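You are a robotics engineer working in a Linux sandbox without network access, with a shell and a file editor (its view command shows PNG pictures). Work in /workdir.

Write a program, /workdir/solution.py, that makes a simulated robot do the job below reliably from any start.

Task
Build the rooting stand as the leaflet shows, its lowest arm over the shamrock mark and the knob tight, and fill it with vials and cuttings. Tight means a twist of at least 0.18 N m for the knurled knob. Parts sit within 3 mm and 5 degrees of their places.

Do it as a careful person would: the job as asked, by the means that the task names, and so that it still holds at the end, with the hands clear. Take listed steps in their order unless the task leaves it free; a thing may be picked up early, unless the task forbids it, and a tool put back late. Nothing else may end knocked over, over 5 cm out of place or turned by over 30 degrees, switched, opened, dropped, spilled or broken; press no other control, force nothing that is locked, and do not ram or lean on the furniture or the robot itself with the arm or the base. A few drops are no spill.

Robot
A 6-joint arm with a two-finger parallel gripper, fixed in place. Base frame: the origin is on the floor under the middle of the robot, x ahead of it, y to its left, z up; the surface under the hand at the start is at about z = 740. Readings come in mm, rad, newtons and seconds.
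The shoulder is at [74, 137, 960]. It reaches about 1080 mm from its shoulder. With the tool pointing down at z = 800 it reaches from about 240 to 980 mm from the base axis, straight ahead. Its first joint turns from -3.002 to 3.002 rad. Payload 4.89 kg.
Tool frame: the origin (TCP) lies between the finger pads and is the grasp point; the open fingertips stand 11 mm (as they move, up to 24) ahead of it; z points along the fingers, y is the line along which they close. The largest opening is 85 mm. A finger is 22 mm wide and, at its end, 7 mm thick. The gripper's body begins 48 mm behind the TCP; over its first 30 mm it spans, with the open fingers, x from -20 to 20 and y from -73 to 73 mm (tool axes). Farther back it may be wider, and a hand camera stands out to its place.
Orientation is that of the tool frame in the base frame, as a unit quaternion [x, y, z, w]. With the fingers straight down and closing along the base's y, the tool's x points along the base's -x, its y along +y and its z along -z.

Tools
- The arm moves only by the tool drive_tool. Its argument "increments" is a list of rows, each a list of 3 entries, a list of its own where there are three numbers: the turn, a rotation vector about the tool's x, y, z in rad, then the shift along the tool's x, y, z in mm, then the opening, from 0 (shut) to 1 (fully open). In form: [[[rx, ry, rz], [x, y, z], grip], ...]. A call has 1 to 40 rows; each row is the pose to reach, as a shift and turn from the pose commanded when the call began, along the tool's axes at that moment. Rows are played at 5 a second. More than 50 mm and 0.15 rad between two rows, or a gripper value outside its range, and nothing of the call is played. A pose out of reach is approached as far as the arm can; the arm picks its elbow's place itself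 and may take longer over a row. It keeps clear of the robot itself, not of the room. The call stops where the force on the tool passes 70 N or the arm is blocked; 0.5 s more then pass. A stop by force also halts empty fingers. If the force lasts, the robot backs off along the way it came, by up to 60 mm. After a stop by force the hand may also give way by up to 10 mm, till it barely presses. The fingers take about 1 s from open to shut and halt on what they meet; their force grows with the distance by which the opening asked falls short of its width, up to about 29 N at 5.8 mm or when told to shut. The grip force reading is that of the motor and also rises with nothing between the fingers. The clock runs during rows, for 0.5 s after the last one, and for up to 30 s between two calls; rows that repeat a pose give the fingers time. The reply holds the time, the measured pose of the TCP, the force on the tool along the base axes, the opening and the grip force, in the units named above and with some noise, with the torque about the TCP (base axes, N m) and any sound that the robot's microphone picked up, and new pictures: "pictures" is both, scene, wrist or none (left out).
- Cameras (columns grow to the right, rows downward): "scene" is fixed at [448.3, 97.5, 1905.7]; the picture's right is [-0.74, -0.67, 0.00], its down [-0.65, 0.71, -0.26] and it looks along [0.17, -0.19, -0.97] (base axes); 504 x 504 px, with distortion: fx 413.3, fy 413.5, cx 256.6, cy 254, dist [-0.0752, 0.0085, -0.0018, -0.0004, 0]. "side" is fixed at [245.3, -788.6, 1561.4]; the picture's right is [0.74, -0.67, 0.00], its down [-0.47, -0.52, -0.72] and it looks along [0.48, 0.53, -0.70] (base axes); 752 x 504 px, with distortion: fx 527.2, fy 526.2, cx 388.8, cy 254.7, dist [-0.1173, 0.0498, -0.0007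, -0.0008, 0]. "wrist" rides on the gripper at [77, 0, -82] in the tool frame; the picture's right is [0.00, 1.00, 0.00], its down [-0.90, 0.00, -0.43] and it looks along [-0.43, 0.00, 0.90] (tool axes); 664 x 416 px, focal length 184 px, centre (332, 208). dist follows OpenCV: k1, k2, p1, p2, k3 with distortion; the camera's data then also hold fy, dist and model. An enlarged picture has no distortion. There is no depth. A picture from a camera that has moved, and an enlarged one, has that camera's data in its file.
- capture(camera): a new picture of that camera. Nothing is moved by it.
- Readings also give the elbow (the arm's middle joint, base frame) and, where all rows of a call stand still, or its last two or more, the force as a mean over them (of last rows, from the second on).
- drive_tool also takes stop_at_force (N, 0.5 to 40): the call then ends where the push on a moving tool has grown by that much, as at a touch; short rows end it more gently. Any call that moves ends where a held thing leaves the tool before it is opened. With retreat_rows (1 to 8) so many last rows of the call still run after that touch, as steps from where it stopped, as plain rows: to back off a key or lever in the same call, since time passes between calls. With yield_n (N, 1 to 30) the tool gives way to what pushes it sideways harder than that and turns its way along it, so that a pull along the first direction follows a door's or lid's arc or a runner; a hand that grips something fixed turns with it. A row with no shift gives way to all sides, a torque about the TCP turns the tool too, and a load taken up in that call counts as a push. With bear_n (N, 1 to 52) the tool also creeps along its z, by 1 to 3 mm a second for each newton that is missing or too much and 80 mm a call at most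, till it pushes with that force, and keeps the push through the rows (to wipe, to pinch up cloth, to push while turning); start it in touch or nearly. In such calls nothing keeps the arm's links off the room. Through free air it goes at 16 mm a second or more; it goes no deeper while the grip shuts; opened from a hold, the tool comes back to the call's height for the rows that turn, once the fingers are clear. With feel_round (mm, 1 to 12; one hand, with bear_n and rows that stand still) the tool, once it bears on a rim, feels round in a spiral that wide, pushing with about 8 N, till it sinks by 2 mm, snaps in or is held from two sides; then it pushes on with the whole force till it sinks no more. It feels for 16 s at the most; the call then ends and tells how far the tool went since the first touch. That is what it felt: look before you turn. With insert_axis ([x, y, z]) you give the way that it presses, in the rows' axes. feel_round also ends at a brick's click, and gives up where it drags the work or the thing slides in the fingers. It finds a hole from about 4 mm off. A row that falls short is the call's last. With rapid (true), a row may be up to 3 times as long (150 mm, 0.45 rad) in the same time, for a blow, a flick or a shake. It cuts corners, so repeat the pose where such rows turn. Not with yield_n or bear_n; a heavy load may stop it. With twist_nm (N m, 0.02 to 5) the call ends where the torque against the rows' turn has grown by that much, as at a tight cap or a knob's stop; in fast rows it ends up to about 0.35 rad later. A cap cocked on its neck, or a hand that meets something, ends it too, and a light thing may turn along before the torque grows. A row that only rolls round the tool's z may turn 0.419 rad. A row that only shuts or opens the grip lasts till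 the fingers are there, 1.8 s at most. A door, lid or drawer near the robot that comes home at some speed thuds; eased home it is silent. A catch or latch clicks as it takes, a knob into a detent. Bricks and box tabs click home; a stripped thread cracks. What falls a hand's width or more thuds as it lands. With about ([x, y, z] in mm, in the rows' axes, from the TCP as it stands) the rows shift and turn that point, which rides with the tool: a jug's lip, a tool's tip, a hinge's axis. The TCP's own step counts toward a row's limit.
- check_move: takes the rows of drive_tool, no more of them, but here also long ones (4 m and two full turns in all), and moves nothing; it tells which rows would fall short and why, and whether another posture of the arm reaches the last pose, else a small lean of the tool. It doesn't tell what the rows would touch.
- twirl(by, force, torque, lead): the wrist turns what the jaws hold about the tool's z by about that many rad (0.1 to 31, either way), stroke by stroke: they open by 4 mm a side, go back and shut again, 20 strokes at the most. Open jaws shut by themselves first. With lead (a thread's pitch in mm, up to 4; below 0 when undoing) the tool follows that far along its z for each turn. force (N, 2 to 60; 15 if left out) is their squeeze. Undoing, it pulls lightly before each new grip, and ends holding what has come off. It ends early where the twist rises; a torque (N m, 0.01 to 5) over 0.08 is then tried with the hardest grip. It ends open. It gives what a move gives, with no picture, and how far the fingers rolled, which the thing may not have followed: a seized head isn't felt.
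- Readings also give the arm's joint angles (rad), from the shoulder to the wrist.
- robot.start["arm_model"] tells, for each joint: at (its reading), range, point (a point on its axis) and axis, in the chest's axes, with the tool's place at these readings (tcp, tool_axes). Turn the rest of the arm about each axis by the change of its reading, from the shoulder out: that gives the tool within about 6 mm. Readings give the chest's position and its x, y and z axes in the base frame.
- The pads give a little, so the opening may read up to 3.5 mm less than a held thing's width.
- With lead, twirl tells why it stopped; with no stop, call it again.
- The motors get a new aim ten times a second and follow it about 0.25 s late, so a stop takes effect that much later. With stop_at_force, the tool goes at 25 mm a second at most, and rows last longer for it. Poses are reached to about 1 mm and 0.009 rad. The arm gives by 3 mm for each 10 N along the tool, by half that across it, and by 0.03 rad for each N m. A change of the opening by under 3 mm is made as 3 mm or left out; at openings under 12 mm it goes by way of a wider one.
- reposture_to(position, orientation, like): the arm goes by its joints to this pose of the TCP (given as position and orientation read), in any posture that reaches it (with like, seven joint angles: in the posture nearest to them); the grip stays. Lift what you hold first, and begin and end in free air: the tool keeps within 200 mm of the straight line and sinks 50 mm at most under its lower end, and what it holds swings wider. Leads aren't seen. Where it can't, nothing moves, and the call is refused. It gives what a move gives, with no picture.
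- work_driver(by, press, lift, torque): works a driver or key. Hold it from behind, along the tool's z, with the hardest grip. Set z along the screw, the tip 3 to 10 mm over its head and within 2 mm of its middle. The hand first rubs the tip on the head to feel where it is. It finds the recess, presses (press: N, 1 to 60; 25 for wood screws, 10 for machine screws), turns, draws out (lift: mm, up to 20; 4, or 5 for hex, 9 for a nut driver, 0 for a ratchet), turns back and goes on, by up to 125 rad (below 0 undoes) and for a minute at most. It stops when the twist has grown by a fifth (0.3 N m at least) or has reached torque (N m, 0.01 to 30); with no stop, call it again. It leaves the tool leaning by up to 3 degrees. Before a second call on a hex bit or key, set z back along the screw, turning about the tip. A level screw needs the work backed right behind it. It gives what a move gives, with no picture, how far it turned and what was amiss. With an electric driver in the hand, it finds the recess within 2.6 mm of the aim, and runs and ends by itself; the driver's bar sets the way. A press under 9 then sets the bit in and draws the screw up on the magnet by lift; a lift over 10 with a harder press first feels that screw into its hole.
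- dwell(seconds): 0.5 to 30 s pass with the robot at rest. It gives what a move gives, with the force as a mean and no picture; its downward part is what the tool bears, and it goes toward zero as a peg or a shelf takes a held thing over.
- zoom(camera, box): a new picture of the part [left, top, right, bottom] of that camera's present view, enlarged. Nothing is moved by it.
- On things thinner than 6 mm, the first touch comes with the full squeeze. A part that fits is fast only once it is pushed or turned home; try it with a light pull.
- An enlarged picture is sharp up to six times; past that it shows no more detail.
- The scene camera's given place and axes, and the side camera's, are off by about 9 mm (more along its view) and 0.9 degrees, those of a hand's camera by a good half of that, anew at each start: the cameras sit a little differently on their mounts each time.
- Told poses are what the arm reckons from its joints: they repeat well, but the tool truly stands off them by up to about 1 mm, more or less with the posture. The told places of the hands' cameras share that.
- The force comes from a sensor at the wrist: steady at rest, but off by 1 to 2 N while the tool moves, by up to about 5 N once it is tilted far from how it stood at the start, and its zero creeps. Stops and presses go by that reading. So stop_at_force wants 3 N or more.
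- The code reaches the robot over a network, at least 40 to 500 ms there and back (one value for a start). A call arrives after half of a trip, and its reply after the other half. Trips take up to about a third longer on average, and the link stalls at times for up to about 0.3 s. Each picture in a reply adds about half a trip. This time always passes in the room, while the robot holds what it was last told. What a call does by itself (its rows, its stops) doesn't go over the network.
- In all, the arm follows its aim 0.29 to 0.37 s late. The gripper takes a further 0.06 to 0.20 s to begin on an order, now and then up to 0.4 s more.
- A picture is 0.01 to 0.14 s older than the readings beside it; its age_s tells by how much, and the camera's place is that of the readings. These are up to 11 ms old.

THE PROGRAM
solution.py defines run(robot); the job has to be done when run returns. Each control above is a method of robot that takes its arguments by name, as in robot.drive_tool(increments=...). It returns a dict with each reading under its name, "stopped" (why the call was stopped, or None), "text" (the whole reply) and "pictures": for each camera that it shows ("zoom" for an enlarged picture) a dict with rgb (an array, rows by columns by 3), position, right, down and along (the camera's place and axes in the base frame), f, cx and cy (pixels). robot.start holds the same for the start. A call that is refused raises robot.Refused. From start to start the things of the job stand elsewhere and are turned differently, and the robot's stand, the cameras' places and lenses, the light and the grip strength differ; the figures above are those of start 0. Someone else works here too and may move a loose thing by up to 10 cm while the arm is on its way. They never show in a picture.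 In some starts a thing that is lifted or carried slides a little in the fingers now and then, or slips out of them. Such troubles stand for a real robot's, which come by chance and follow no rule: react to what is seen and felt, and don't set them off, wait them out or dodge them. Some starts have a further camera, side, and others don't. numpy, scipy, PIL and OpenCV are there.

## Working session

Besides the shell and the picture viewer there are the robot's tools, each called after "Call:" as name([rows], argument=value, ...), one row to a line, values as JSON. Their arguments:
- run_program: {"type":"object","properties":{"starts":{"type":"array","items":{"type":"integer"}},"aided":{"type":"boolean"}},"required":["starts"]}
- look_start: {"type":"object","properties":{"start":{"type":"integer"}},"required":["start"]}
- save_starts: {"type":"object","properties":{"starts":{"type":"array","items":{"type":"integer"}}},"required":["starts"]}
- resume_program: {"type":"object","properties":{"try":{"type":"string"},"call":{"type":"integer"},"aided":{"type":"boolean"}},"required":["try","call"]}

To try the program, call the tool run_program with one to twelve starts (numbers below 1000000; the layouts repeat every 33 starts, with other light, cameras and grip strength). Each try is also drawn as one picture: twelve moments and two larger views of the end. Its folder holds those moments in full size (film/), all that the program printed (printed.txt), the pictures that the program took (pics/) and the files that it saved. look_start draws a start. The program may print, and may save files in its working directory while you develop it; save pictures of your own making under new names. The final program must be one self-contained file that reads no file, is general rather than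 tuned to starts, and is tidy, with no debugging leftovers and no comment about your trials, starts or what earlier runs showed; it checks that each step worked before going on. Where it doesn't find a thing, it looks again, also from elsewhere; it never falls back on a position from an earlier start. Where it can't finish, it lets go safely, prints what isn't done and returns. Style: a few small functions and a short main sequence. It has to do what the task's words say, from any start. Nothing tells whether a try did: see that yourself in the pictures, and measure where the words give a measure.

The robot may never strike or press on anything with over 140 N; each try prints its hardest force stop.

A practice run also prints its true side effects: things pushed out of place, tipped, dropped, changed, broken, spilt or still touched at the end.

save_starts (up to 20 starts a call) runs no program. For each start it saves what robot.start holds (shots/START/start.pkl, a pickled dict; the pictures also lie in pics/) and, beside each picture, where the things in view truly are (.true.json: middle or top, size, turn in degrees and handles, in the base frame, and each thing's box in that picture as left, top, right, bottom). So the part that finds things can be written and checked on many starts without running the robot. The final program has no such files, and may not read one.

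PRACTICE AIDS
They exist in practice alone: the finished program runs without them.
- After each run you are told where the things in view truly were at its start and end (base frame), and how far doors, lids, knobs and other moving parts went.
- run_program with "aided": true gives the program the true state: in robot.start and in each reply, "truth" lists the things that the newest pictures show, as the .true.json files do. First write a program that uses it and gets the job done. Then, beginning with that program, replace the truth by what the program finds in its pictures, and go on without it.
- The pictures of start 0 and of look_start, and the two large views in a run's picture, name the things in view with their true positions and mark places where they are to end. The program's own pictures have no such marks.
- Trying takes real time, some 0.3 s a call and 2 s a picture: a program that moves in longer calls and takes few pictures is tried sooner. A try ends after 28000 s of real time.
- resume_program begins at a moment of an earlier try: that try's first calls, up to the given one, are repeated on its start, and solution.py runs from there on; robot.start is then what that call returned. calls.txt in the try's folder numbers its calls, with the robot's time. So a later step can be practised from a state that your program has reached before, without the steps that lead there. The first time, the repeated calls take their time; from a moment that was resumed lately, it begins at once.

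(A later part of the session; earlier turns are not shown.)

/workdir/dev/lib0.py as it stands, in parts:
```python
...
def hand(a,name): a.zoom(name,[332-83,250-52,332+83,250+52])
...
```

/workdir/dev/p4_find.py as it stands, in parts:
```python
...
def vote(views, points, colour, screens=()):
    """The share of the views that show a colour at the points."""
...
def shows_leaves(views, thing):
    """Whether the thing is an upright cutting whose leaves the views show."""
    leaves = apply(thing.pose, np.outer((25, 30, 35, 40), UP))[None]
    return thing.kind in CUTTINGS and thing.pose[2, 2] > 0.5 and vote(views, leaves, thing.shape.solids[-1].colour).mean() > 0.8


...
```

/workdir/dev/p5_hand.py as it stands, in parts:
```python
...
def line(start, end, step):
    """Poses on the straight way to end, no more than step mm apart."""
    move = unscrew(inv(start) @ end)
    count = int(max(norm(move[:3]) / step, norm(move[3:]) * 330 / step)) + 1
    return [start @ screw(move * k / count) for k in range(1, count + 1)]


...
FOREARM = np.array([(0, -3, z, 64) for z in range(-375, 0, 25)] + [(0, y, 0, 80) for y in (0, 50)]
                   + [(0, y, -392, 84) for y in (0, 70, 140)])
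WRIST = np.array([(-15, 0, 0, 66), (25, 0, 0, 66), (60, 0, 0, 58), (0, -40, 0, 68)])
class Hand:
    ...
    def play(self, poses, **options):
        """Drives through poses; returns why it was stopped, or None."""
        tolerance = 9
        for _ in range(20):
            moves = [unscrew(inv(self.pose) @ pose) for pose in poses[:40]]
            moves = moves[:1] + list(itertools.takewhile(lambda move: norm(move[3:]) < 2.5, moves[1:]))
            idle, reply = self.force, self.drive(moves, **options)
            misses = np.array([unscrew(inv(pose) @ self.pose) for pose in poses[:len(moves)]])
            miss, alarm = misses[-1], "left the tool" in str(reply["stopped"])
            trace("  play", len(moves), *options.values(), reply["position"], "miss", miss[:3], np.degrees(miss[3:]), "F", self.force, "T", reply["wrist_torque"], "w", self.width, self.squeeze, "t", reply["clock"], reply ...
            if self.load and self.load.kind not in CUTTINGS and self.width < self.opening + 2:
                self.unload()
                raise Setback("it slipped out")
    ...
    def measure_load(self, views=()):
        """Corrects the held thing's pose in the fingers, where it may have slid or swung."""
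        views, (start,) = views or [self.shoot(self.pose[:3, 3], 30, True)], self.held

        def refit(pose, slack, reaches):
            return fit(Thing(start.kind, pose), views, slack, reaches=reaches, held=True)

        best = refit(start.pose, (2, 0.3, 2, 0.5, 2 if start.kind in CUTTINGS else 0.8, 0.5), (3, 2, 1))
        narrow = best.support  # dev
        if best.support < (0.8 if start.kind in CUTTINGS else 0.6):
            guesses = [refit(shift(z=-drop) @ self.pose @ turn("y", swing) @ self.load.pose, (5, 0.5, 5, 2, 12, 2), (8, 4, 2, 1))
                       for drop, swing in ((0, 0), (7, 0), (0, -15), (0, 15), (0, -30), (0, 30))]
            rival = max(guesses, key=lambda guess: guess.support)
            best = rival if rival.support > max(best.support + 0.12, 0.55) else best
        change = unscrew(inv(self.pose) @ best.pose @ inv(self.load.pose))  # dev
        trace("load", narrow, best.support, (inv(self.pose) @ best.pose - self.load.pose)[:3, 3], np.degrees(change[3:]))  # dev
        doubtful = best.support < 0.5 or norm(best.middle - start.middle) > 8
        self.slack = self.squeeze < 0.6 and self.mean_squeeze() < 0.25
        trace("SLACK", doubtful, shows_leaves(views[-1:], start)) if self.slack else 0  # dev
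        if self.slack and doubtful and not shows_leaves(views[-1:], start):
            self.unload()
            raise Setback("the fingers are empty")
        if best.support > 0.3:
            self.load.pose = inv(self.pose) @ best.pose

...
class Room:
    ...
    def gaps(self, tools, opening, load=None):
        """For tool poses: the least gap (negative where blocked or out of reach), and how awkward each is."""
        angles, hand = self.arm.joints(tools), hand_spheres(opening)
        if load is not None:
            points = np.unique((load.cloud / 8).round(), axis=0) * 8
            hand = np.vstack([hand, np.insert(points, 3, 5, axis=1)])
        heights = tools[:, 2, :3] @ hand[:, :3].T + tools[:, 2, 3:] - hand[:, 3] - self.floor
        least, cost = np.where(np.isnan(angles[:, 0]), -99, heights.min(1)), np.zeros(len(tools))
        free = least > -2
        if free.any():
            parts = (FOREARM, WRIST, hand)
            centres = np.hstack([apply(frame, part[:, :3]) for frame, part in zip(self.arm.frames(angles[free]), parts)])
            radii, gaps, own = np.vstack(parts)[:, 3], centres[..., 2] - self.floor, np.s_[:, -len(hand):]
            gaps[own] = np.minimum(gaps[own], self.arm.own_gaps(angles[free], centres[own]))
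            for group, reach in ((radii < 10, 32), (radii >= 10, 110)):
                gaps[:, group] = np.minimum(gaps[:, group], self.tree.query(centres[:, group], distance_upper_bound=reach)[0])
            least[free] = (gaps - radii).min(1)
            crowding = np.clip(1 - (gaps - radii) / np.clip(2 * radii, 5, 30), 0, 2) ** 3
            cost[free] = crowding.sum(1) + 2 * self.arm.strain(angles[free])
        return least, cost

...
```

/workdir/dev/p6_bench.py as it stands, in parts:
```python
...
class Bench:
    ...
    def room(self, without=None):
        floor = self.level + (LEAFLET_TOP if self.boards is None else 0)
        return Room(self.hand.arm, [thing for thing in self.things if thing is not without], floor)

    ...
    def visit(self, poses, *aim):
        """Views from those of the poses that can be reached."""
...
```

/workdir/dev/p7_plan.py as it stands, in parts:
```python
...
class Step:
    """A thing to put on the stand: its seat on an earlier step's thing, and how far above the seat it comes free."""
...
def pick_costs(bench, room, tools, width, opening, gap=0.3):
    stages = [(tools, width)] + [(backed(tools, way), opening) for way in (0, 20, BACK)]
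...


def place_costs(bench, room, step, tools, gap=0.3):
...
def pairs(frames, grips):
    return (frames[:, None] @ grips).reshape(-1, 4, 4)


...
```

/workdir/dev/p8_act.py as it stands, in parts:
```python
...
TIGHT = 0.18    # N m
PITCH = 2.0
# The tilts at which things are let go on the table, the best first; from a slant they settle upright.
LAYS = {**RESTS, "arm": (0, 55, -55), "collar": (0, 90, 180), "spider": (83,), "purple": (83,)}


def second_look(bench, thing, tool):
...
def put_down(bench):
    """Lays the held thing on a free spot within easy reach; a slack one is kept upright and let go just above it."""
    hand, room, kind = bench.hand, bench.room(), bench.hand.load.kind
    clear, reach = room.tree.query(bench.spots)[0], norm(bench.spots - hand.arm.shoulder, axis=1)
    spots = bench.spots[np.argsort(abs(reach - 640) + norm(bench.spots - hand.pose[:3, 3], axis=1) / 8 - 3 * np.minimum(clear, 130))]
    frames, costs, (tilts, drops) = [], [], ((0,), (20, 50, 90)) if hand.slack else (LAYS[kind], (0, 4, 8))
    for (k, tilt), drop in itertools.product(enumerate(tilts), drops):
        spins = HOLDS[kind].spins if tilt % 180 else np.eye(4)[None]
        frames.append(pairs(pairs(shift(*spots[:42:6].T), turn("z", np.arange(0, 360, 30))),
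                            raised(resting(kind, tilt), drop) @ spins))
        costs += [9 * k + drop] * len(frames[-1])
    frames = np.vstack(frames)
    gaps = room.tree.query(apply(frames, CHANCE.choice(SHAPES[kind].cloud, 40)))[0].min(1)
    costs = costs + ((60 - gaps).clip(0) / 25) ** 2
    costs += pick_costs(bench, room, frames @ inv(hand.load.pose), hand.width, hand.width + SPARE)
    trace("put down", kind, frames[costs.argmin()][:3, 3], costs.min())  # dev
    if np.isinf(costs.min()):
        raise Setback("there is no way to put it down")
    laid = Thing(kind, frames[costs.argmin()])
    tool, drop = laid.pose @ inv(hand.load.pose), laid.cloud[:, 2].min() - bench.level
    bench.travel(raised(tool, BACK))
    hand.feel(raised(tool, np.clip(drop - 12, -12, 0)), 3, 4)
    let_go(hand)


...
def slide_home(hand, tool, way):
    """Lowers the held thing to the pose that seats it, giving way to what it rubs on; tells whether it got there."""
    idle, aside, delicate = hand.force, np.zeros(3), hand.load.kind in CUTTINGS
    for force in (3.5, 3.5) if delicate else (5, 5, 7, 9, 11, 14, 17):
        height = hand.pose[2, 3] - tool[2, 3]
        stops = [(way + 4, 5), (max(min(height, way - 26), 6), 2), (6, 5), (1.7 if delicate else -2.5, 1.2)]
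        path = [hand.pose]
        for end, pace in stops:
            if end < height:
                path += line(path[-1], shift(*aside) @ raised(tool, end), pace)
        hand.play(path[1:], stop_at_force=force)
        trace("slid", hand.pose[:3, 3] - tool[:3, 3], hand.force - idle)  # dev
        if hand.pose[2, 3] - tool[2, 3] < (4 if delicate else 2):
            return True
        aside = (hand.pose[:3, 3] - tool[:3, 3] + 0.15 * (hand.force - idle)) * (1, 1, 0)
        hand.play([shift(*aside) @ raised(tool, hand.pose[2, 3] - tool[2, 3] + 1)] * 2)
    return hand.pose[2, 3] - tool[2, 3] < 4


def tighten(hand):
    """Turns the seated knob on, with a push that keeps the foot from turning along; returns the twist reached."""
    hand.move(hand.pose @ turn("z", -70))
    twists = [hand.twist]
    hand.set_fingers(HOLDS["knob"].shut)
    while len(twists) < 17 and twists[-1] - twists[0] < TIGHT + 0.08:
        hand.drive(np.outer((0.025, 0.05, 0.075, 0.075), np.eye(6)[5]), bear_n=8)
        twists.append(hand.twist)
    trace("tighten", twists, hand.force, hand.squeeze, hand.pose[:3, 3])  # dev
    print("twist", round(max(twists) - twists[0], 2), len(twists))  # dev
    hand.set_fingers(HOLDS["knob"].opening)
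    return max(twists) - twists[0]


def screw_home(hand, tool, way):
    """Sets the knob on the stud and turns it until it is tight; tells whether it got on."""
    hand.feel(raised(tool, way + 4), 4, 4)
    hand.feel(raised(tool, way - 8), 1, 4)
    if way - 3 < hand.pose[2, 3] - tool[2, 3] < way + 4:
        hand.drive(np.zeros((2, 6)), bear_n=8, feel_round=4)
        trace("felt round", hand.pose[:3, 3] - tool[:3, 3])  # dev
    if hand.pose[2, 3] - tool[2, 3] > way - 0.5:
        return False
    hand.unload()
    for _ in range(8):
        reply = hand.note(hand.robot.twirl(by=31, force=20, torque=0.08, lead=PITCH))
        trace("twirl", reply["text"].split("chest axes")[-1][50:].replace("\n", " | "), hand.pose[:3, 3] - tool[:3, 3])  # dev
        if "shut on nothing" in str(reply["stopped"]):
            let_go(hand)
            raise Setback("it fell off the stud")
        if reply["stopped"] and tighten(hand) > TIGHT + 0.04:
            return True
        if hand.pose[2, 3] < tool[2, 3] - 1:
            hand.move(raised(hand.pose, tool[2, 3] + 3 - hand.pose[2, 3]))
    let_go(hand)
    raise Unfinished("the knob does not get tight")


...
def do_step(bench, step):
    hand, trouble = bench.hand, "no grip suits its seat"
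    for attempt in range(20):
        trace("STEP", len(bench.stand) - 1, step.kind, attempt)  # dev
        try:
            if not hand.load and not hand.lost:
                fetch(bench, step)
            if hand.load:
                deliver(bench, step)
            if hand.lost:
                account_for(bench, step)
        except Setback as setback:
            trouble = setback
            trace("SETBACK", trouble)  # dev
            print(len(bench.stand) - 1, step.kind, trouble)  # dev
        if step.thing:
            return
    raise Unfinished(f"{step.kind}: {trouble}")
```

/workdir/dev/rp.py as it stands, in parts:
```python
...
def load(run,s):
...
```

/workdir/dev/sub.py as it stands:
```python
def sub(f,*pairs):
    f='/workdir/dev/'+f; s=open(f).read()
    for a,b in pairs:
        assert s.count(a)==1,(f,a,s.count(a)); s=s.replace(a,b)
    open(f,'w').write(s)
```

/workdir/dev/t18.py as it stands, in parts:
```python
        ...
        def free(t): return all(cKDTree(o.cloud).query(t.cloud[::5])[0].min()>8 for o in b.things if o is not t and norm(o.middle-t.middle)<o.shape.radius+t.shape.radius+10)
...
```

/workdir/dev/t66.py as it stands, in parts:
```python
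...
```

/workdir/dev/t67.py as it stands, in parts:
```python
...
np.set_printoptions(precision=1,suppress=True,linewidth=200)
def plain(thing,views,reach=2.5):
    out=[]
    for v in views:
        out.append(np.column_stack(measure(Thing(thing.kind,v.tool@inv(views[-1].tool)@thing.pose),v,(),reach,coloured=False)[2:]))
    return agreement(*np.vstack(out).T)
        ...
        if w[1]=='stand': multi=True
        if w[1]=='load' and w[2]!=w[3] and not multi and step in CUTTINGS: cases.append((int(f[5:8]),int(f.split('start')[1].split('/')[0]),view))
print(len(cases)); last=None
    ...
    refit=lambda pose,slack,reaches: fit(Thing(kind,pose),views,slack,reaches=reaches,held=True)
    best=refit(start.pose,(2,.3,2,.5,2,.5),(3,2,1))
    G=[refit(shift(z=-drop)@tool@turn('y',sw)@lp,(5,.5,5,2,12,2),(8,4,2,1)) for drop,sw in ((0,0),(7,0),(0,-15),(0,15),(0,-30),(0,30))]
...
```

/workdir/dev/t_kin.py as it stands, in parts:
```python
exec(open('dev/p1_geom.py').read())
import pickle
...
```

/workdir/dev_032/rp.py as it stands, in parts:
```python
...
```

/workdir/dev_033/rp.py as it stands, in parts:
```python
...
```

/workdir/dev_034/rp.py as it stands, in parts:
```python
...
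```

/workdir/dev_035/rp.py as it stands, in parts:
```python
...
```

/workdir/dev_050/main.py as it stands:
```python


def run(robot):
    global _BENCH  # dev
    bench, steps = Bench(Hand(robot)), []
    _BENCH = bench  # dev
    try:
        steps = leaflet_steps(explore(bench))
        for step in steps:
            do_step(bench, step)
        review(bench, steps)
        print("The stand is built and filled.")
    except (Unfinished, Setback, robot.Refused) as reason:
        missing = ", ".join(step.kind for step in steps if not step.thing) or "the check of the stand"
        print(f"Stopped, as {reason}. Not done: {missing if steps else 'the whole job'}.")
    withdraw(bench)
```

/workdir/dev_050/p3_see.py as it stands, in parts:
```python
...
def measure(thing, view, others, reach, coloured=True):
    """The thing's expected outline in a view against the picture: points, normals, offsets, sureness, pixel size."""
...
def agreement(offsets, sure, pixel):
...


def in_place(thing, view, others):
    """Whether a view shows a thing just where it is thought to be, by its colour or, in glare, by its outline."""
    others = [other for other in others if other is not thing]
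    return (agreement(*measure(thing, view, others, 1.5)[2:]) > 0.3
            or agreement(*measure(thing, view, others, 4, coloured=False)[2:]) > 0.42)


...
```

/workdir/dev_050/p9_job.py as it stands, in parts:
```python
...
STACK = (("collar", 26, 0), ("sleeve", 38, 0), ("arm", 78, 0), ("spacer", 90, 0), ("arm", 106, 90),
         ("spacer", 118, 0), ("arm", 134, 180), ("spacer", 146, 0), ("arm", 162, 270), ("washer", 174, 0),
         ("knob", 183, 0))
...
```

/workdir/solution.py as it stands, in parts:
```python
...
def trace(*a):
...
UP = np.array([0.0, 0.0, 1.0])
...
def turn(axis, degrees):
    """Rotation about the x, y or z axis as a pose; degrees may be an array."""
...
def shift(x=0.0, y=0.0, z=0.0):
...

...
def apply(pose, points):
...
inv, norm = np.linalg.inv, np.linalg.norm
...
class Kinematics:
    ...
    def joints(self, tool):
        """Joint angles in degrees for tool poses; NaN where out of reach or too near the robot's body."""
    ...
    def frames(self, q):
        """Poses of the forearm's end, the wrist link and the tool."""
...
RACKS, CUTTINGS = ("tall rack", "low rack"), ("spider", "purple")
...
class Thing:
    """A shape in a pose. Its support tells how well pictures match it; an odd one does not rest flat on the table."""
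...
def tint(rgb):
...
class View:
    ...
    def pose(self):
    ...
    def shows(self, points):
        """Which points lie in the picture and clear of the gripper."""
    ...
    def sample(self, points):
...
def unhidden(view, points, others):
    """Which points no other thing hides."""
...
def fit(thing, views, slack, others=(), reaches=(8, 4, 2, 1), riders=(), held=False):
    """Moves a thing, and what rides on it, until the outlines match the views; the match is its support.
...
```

```bash
cd /workdir; sed -i 's/and step in CUTTINGS//; s/reach=2.5/reach=4/; s/(2,.3,2,.5,2,.5)/(2,.3,2,.5,2 if kind in CUTTINGS else .8,.5)/' dev/t67.py; python3 dev/t67.py | cut -c1-130 | awk '{n=$12; r=$14; if (r<n+0.08) print; else c++} END {print c, "clearly better"}'
```

```text
65
51 105 28 sleeve col 0.45 0.62 plain start 0.85 narrow 0.81 rival 0.50 [ 1.5 -0.   7.6] [-0.3  9.2 -0.4]
51 117 115 vial col 0.49 0.62 plain start 0.51 narrow 0.53 rival 0.48 [6.8 0.3 0.1] [-0.1 10.4 -0. ]
53 102 113 vial col 0.51 0.65 plain start 0.50 narrow 0.49 rival 0.41 [-1.2  0.9  4.5] [-0.9  2.4  0. ]
53 107 131 spider col 0.43 0.75 plain start 0.35 narrow 0.48 rival 0.50 [-4.   0.8  3. ] [ -1.3 -19.6   1.6]
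53 112 28 sleeve col 0.50 0.66 plain start 0.73 narrow 0.79 rival 0.48 [1.4 0.1 4.3] [-0.7  6.2 -0.9]
64 139 40 spacer col 0.54 0.68 plain start 0.69 narrow 0.78 rival 0.47 [2.3 0.3 2. ] [ 0.2 12.3  0.1]
65 168 131 spider col 0.72 0.85 plain start 0.53 narrow 0.59 rival 0.63 [-0.6 -0.5  0.1] [ 0.4  5.7 -0.8]
65 176 110 vial col 0.44 0.60 plain start 0.54 narrow 0.57 rival 0.45 [-6.   1.4  5. ] [-1.9 -1.6  0.3]
65 177 28 sleeve col 0.49 0.65 plain start 0.80 narrow 0.84 rival 0.63 [ 1.  -0.   6.2] [-0.4  7.5 -0.5]
56 clearly better
```

```bash
cd /workdir; cat > /tmp/e.py <<'EOF'
exec(open('dev/sub.py').read())
sub('p3_see.py',('''def in_place(thing, view, others):
    """Whether a view shows a thing just where it is thought to be, by its colour or, in glare, by its outline."""
    others = [other for other in others if other is not thing]
    return (agreement(*measure(thing, view, others, 1.5)[2:]) > 0.3
            or agreement(*measure(thing, view, others, 4, coloured=False)[2:]) > 0.42)
''','''def outline_match(thing, view, others=()):
    """How well a view shows a thing's outline whatever the colours, which glare may hide."""
    return agreement(*measure(thing, view, others, 4, coloured=False)[2:])


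def in_place(thing, view, others):
    """Whether a view shows a thing just where it is thought to be."""
    others = [other for other in others if other is not thing]
    return agreement(*measure(thing, view, others, 1.5)[2:]) > 0.3 or outline_match(thing, view, others) > 0.42
'''))
sub('p5_hand.py',('''            rival = max(guesses, key=lambda guess: guess.support)
            best = rival if rival.support > max(best.support + 0.12, 0.55) else best
''','''            rivals = [guess for guess in guesses if guess.support > max(best.support + 0.12, 0.55)
                      and outline_match(guess, views[-1]) > outline_match(best, views[-1])]
            best = max(rivals, key=lambda guess: guess.support, default=best)
'''))
sub('p8_act.py',('''    for force in (3.5, 3.5) if delicate else (5, 5, 7, 9, 11, 14, 17):
''','''    for force in PUSHES.get(hand.load.kind, (5, 5, 7, 9, 11, 14, 17)):
'''),('''PITCH = 2.0
# The tilts at which things are let go on the table, the best first; from a slant they settle upright.
''','''PITCH = 2.0
# The forces (N) with which delicate things are pushed towards their seats, one try after the other.
PUSHES = {"vial": (5, 5, 7, 9), "spider": (3.5, 3.5), "purple": (3.5, 3.5)}
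# The tilts at which things are let go on the table, the best first; from a slant an arm settles flat.
'''))
EOF
python3 /tmp/e.py; ./mk.sh main.py
cat > mkfinal.sh <<'EOF'
#!/bin/sh
cd /workdir && cat dev/p[1-9]_*.py dev/main.py | grep -v '# dev$' > solution.py && python3 -m py_compile solution.py && wc -l solution.py
EOF
chmod +x mkfinal.sh; ./mkfinal.sh; python3 -m pyflakes solution.py 2>&1 | head; grep -n "trace\|keep(\|_BENCH\|print(" solution.py; awk 'length>125 {print FNR": "length}' solution.py | tr '\n' ' '
```

```text
1759 solution.py
1706 solution.py
python3.13: No module named pyflakes
1702:        print("The stand is built and filled.")
1705:        print(f"Stopped, as {reason}. Not done: {missing if steps else 'the whole job'}.")
492: 127 512: 128 854: 129 910: 126 928: 129 1072: 130 1222: 132 1416: 131 1480: 133 
```

```bash
cd /workdir; cat > dev/lint.py <<'EOF'
import ast,collections,re
src=open('solution.py').read(); tree=ast.parse(src)
loads=collections.Counter()
for n in ast.walk(tree):
    if isinstance(n,ast.Name) and isinstance(n.ctx,ast.Load): loads[n.id]+=1
    if isinstance(n,ast.Attribute) and isinstance(n.ctx,ast.Load): loads[n.attr]+=1
for n in ast.walk(tree):
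    if isinstance(n,(ast.FunctionDef,ast.ClassDef)) and not loads[n.name] and n.name not in('run','__init__'): print('unused def',n.name)
    if isinstance(n,ast.Attribute) and isinstance(n.ctx,ast.Store) and not loads[n.attr]: print('unused attr',n.attr)
    if isinstance(n,ast.alias) and not loads[n.asname or n.name]: print('unused import',n.name)
    if isinstance(n,ast.FunctionDef):
        st={m.id for m in ast.walk(n) if isinstance(m,ast.Name) and isinstance(m.ctx,ast.Store)}|{a.arg for a in n.args.args}
        ld={m.id for m in ast.walk(n) if isinstance(m,ast.Name) and isinstance(m.ctx,ast.Load)}
        if st-ld-{'_','self'}: print('unused in',n.name,st-ld-{'_','self'})
        if n.end_lineno-n.lineno>28: print('long',n.name,n.end_lineno-n.lineno)
for n in tree.body:
    if isinstance(n,ast.Assign):
        for m in ast.walk(n):
            if isinstance(m,ast.Name) and isinstance(m.ctx,ast.Store) and not loads[m.id]: print('unused global',m.id)
for i,l in enumerate(src.split('\n')):
    if len(l)>120: print(i+1,len(l),l)
EOF
python3 dev/lint.py
```

```text
long contours 30
unused in do_step {'attempt'}
long play 29
492 127 RESTS = {"foot": (0,), "tall rack": (0,), "low rack": (0,), "arm": (0,), "collar": (0, 180), "washer": (0,), "sleeve": (0, 90),
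512 128     return thing.kind in CUTTINGS and thing.pose[2, 2] > 0.5 and vote(views, leaves, thing.shape.solids[-1].colour).mean() > 0.8
605 122             poses = np.vstack([shift(*best[:3, 3] + offset) @ near for offset in itertools.product((-4, 0, 4), repeat=3)])
725 121     finger += [(x, half * share + 12, tip * share - 77 + 32 * share, 9) for x in (-12, 12) for share in (0.3, 0.6, 0.85)]
740 122     The load is the held thing, posed in the tool frame; it is slack if it has slid off the pads and hangs on the fingers.
832 121         Fingers that halt on their way clamp hard, so they stop just short of it and make their smallest step from there.
854 129             guesses = [refit(shift(z=-drop) @ self.pose @ turn("y", swing) @ self.load.pose, (5, 0.5, 5, 2, 12, 2), (8, 4, 2, 1))
870 122         return unhidden(view, points, [*screens, *(Thing(load.kind, tool @ self.load.pose) for load in self.held)]).mean()
906 121             centres = np.hstack([apply(frame, part[:, :3]) for frame, part in zip(self.arm.frames(angles[free]), parts)])
910 126                 gaps[:, group] = np.minimum(gaps[:, group], self.tree.query(centres[:, group], distance_upper_bound=reach)[0])
928 129         straight = np.allclose(start[:3, :3], end[:3, :3]) and np.isfinite(self.arm.joints(np.array(line(start, end, 10)))).all()
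939 123         return np.vstack([stops[:1], *(self.swing(a, b, step) for a, b in zip(stops, stops[1:]) if not np.allclose(a, b))])
1072 130         for heading, tilts in ((60, (45, 60)), (90, (0, 25)), (135, (-5, -20)), (180, (0, -20)), (270, (0, 25)), (300, (45, 60))):
1077 121         return self.visit([poses[k] for k in np.unique(np.arange(count) * len(poses) // count) if poses], centre, radius)
1081 122         self.hand.camera.grey = np.median(np.vstack([tint(view.sample(points))[view.shows(points)] for view in views]), 0)
1222 132                 options += [(spot @ turn("z", way) @ grip, cost + extra) for spot, extra in arm_spots(righting) for way in (0, 180)]
1308 123             placing = place_costs(bench, room, step, pairs(step.target @ hold.spins, grips)).reshape(-1, len(grips)).min(0)
1357 122     for (rise, back), x, y in itertools.product(((80, 0), (50, 40), (0, 80), (0, 40)), (-70, 0), (-100, -50, 0, 50, 100)):
1378 123         if np.isinf(pick_costs(bench, bench.room(without=thing), thing.pose @ grip[None], hold.width, hold.opening, -0.7)):
1416 131         asides = [shift(*turn("z", way)[:2, 0] * length, 4) @ hand.pose for length in (0, 20, 40, 60) for way in range(0, 360, 30)]
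1422 121     """Grips one of some loose things, for a step or to lay it down anew, and lifts it; tells whether a grip was free."""
1480 133     spots = bench.spots[np.argsort(abs(reach - 640) + norm(bench.spots - hand.pose[:3, 3], axis=1) / 8 - 3 * np.minimum(clear, 130))]
1602 122     thing = fit(Thing(step.kind, step.target), views, (1.5, 1.5, 2, 3, 3, 3), set(bench.things) - {step.thing}, (4, 2, 1))
1657 124     stack = [Step(kind, base, shift(z=height) @ turn("z", yaw), foot.shape.high[2] - height) for kind, height, yaw in STACK]
```

```bash
cd /workdir; cat > /tmp/e.py <<'EOF'
exec(open('dev/sub.py').read())
sub('p4_find.py',
('''RESTS = {"foot": (0,), "tall rack": (0,), "low rack": (0,), "arm": (0,), "collar": (0, 180), "washer": (0,), "sleeve": (0, 90),
         "spacer": (0, 90),''','''RESTS = {"foot": (0,), "tall rack": (0,), "low rack": (0,), "arm": (0,), "collar": (0, 180), "washer": (0,),
         "sleeve": (0, 90), "spacer": (0, 90),'''),
('''    leaves = apply(thing.pose, np.outer((25, 30, 35, 40), UP))[None]
    return thing.kind in CUTTINGS and thing.pose[2, 2] > 0.5 and vote(views, leaves, thing.shape.solids[-1].colour).mean() > 0.8
''','''    leaves, colour = apply(thing.pose, np.outer((25, 30, 35, 40), UP))[None], thing.shape.solids[-1].colour
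    return thing.kind in CUTTINGS and thing.pose[2, 2] > 0.5 and vote(views, leaves, colour).mean() > 0.8
'''),
('''[shift(*best[:3, 3] + offset) @ near for offset in itertools''','''[shift(*best[:3, 3] + step) @ near for step in itertools'''))
sub('p5_hand.py',
('''    finger += [(x, half * share + 12, tip * share - 77 + 32 * share, 9) for x in (-12, 12) for share in (0.3, 0.6, 0.85)]''',
 '''    finger += [(x, half * share + 12, (tip + 32) * share - 77, 9) for x in (-12, 12) for share in (0.3, 0.6, 0.85)]'''),
('''it is slack if it has slid off the pads and hangs on the fingers.
    Lost is''','''it is slack if it hangs on the fingers, off the pads.
    Lost is'''),
('''Fingers that halt on their way clamp hard, so they stop just short of it and make their smallest step from there.''',
 '''Fingers that halt on their way clamp hard, so they stop just short and make their smallest step from there.'''),
('''            guesses = [refit(shift(z=-drop) @ self.pose @ turn("y", swing) @ self.load.pose, (5, 0.5, 5, 2, 12, 2), (8, 4, 2, 1))
                       for drop, swing in ((0, 0), (7, 0), (0, -15), (0, 15), (0, -30), (0, 30))]
''','''            slips = [shift(z=-drop) @ self.pose @ turn("y", swing) @ self.load.pose
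                     for drop, swing in ((0, 0), (7, 0), (0, -15), (0, 15), (0, -30), (0, 30))]
            guesses = [refit(pose, (5, 0.5, 5, 2, 12, 2), (8, 4, 2, 1)) for pose in slips]
'''),
('''        return unhidden(view, points, [*screens, *(Thing(load.kind, tool @ self.load.pose) for load in self.held)]).mean()
''','''        loads = [Thing(load.kind, tool @ self.load.pose) for load in self.held]
        return unhidden(view, points, [*screens, *loads]).mean()
'''),
('''            parts = (FOREARM, WRIST, hand)
            centres = np.hstack([apply(frame, part[:, :3]) for frame, part in zip(self.arm.frames(angles[free]), parts)])
''','''            parts, frames = (FOREARM, WRIST, hand), self.arm.frames(angles[free])
            centres = np.hstack([apply(frame, part[:, :3]) for frame, part in zip(frames, parts)])
'''),
('''                gaps[:, group] = np.minimum(gaps[:, group], self.tree.query(centres[:, group], distance_upper_bound=reach)[0])
''','''                to_things = self.tree.query(centres[:, group], distance_upper_bound=reach)[0]
                gaps[:, group] = np.minimum(gaps[:, group], to_things)
'''),
('''        straight = np.allclose(start[:3, :3], end[:3, :3]) and np.isfinite(self.arm.joints(np.array(line(start, end, 10)))).all()
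''','''        straight = (np.allclose(start[:3, :3], end[:3, :3])
                    and np.isfinite(self.arm.joints(np.array(line(start, end, 10)))).all())
'''),
('''        return np.vstack([stops[:1], *(self.swing(a, b, step) for a, b in zip(stops, stops[1:]) if not np.allclose(a, b))])
''','''        legs = [self.swing(start, end, step) for start, end in zip(stops, stops[1:]) if not np.allclose(start, end)]
        return np.vstack([stops[:1], *legs])
'''))
sub('p6_bench.py',
('''        for heading, tilts in ((60, (45, 60)), (90, (0, 25)), (135, (-5, -20)), (180, (0, -20)), (270, (0, 25)), (300, (45, 60))):
''','''        sides = {60: (45, 60), 90: (0, 25), 135: (-5, -20), 180: (0, -20), 270: (0, 25), 300: (45, 60)}
        for heading, tilts in sides.items():
'''),
('''        return self.visit([poses[k] for k in np.unique(np.arange(count) * len(poses) // count) if poses], centre, radius)
''','''        spread = np.unique(np.arange(count) * len(poses) // count) if poses else ()
        return self.visit([poses[k] for k in spread], centre, radius)
'''),
('''        self.hand.camera.grey = np.median(np.vstack([tint(view.sample(points))[view.shows(points)] for view in views]), 0)
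''','''        tints = [tint(view.sample(points))[view.shows(points)] for view in views]
        self.hand.camera.grey = np.median(np.vstack(tints), 0)
'''))
sub('p7_plan.py',
('''                options += [(spot @ turn("z", way) @ grip, cost + extra) for spot, extra in arm_spots(righting) for way in (0, 180)]
''','''                options += [(spot @ turn("z", way) @ grip, cost + extra)
                            for spot, extra in arm_spots(righting) for way in (0, 180)]
'''),
('''            placing = place_costs(bench, room, step, pairs(step.target @ hold.spins, grips)).reshape(-1, len(grips)).min(0)
''','''            tools = pairs(step.target @ hold.spins, grips)
            placing = place_costs(bench, room, step, tools).reshape(-1, len(grips)).min(0)
'''))
sub('p8_act.py',
('''(-70, 0), (-100, -50, 0, 50, 100)):''','''(-70, 0), range(-100, 101, 50)):'''),
('''        if np.isinf(pick_costs(bench, bench.room(without=thing), thing.pose @ grip[None], hold.width, hold.opening, -0.7)):
''','''        room = bench.room(without=thing)
        if np.isinf(pick_costs(bench, room, thing.pose @ grip[None], hold.width, hold.opening, -0.7)):
'''),
('''        asides = [shift(*turn("z", way)[:2, 0] * length, 4) @ hand.pose for length in (0, 20, 40, 60) for way in range(0, 360, 30)]
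''','''        asides = [shift(*turn("z", way)[:2, 0] * length, 4) @ hand.pose
                  for length in (0, 20, 40, 60) for way in range(0, 360, 30)]
'''),
('''"""Grips one of some loose things, for a step or to lay it down anew, and lifts it; tells whether a grip was free."""''',
 '''"""Grips and lifts one of some loose things, for a step or to lay it anew; tells whether a grip was free."""'''),
('''    clear, reach = room.tree.query(bench.spots)[0], norm(bench.spots - hand.arm.shoulder, axis=1)
    spots = bench.spots[np.argsort(abs(reach - 640) + norm(bench.spots - hand.pose[:3, 3], axis=1) / 8 - 3 * np.minimum(clear, 130))]
''','''    reach, way = (norm(bench.spots - place, axis=1) for place in (hand.arm.shoulder, hand.pose[:3, 3]))
    spots = bench.spots[np.argsort(abs(reach - 640) + way / 8 - 3 * np.minimum(room.tree.query(bench.spots)[0], 130))]
'''),
('''    thing = fit(Thing(step.kind, step.target), views, (1.5, 1.5, 2, 3, 3, 3), set(bench.things) - {step.thing}, (4, 2, 1))
''','''    others = set(bench.things) - {step.thing}
    thing = fit(Thing(step.kind, step.target), views, (1.5, 1.5, 2, 3, 3, 3), others, (4, 2, 1))
'''),
('''    for attempt in range(20):
        trace("STEP", len(bench.stand) - 1, step.kind, attempt)  # dev''','''    for _ in range(20):
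        trace("STEP", len(bench.stand) - 1, step.kind, _)  # dev'''))
sub('p9_job.py',
('''    stack = [Step(kind, base, shift(z=height) @ turn("z", yaw), foot.shape.high[2] - height) for kind, height, yaw in STACK]
''','''    stack = [Step(kind, base, shift(z=height) @ turn("z", yaw), foot.shape.high[2] - height)
             for kind, height, yaw in STACK]
'''))
EOF
python3 /tmp/e.py; ./mkfinal.sh; python3 dev/lint.py; head -14 solution.py; python3 dev/t66.py 2>&1 | head -2
```

```text
1720 solution.py
long contours 30
long play 29
import contextlib
import itertools

import cv2
import numpy as np
from scipy import ndimage
from scipy.spatial import ConvexHull, cKDTree
from scipy.spatial.transform import Rotation

# Lengths are in mm, poses are 4 x 4 matrices in the base frame.
UP = np.array([0.0, 0.0, 1.0])
CHANCE = np.random.default_rng(0)


-6 330 107 co1.8 sl0.8 ar0.1 sp0.9 ar0.0 sp0.9 ar0.0 sp0.9 ar0.0 wa1.8 kn0.8 vi1.8 vi2.1 vi1.2 vi1.1 sp1.1 pu1.1 sp1.0 pu1.0
43 370 33 co1.8 sl0.8 ar0.1 sp0.9 ar0.0 sp0.9 ar0.0 sp0.9 ar0.0 wa1.8 kn0.7 vi1.3 vi1.6 vi1.4 vi1.1 sp1.0 pu1.2 sp1.0 pu1.0
```

```bash
cd /workdir; cat > /tmp/e.py <<'EOF'
exec(open('dev/sub.py').read())
sub('p1_geom.py',('''import contextlib
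''','''"""Builds the rooting stand as its leaflet shows and fills it with vials and cuttings.

The hand camera maps the table by fitting the things' known shapes to pictures from several places. For each step a
grip is chosen that suits both the thing and its seat; thing and seat are measured again before the thing is slid home
by feel, and a last look checks that it sits. After a setback the program looks again and makes a new plan.
Lengths are in mm, and poses are 4 x 4 matrices in the base frame.
"""
import contextlib
'''),('''# Lengths are in mm, poses are 4 x 4 matrices in the base frame.
UP =''','''UP ='''))
sub('p8_act.py',('''    print("twist", round(max(twists) - twists[0], 2), len(twists))  # dev
''',''),
('''        if reply["stopped"] and tighten(hand) > TIGHT + 0.04:
            return True
''','''        twist = tighten(hand) if reply["stopped"] else 0
        if twist > TIGHT + 0.04:
            print(f"The knob is tightened with {twist:.2f} N m.")
            return True
'''))
EOF
python3 /tmp/e.py; ./mkfinal.sh; python3 dev/lint.py; cp solution.py final_a.py; grep -n "open(\|pickle\|truth\|# dev\|trace" solution.py; grep -n "#" solution.py | grep -v -- "-----" | cut -c1-150
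```

```text
1728 solution.py
long contours 30
long play 29
262:# Hue, its tolerance and the least saturation, all measured against the table's grey.
266:# The least lightness of what has no colour.
497:# The ways in which each kind can rest on a table, as tilts of its axis.
704:SPARE = 14.0    # how much wider than a thing the fingers open
987:SURE = 0.6      # the support above which a thing is surely there
1196:BACK = 45.0     # how far from a thing the hand stands before and after gripping it
1197:DETOUR = 12.0   # the cost of putting a thing down for another grip
1358:TIGHT = 0.18    # N m
1360:# The forces (N) with which delicate things are pushed towards their seats, one try after the other.
1362:# The tilts at which things are let go on the table, the best first; from a slant an arm settles flat.
1668:# From the foot up: each part, the height of its seat over the table, and its turn from the shamrock.
```

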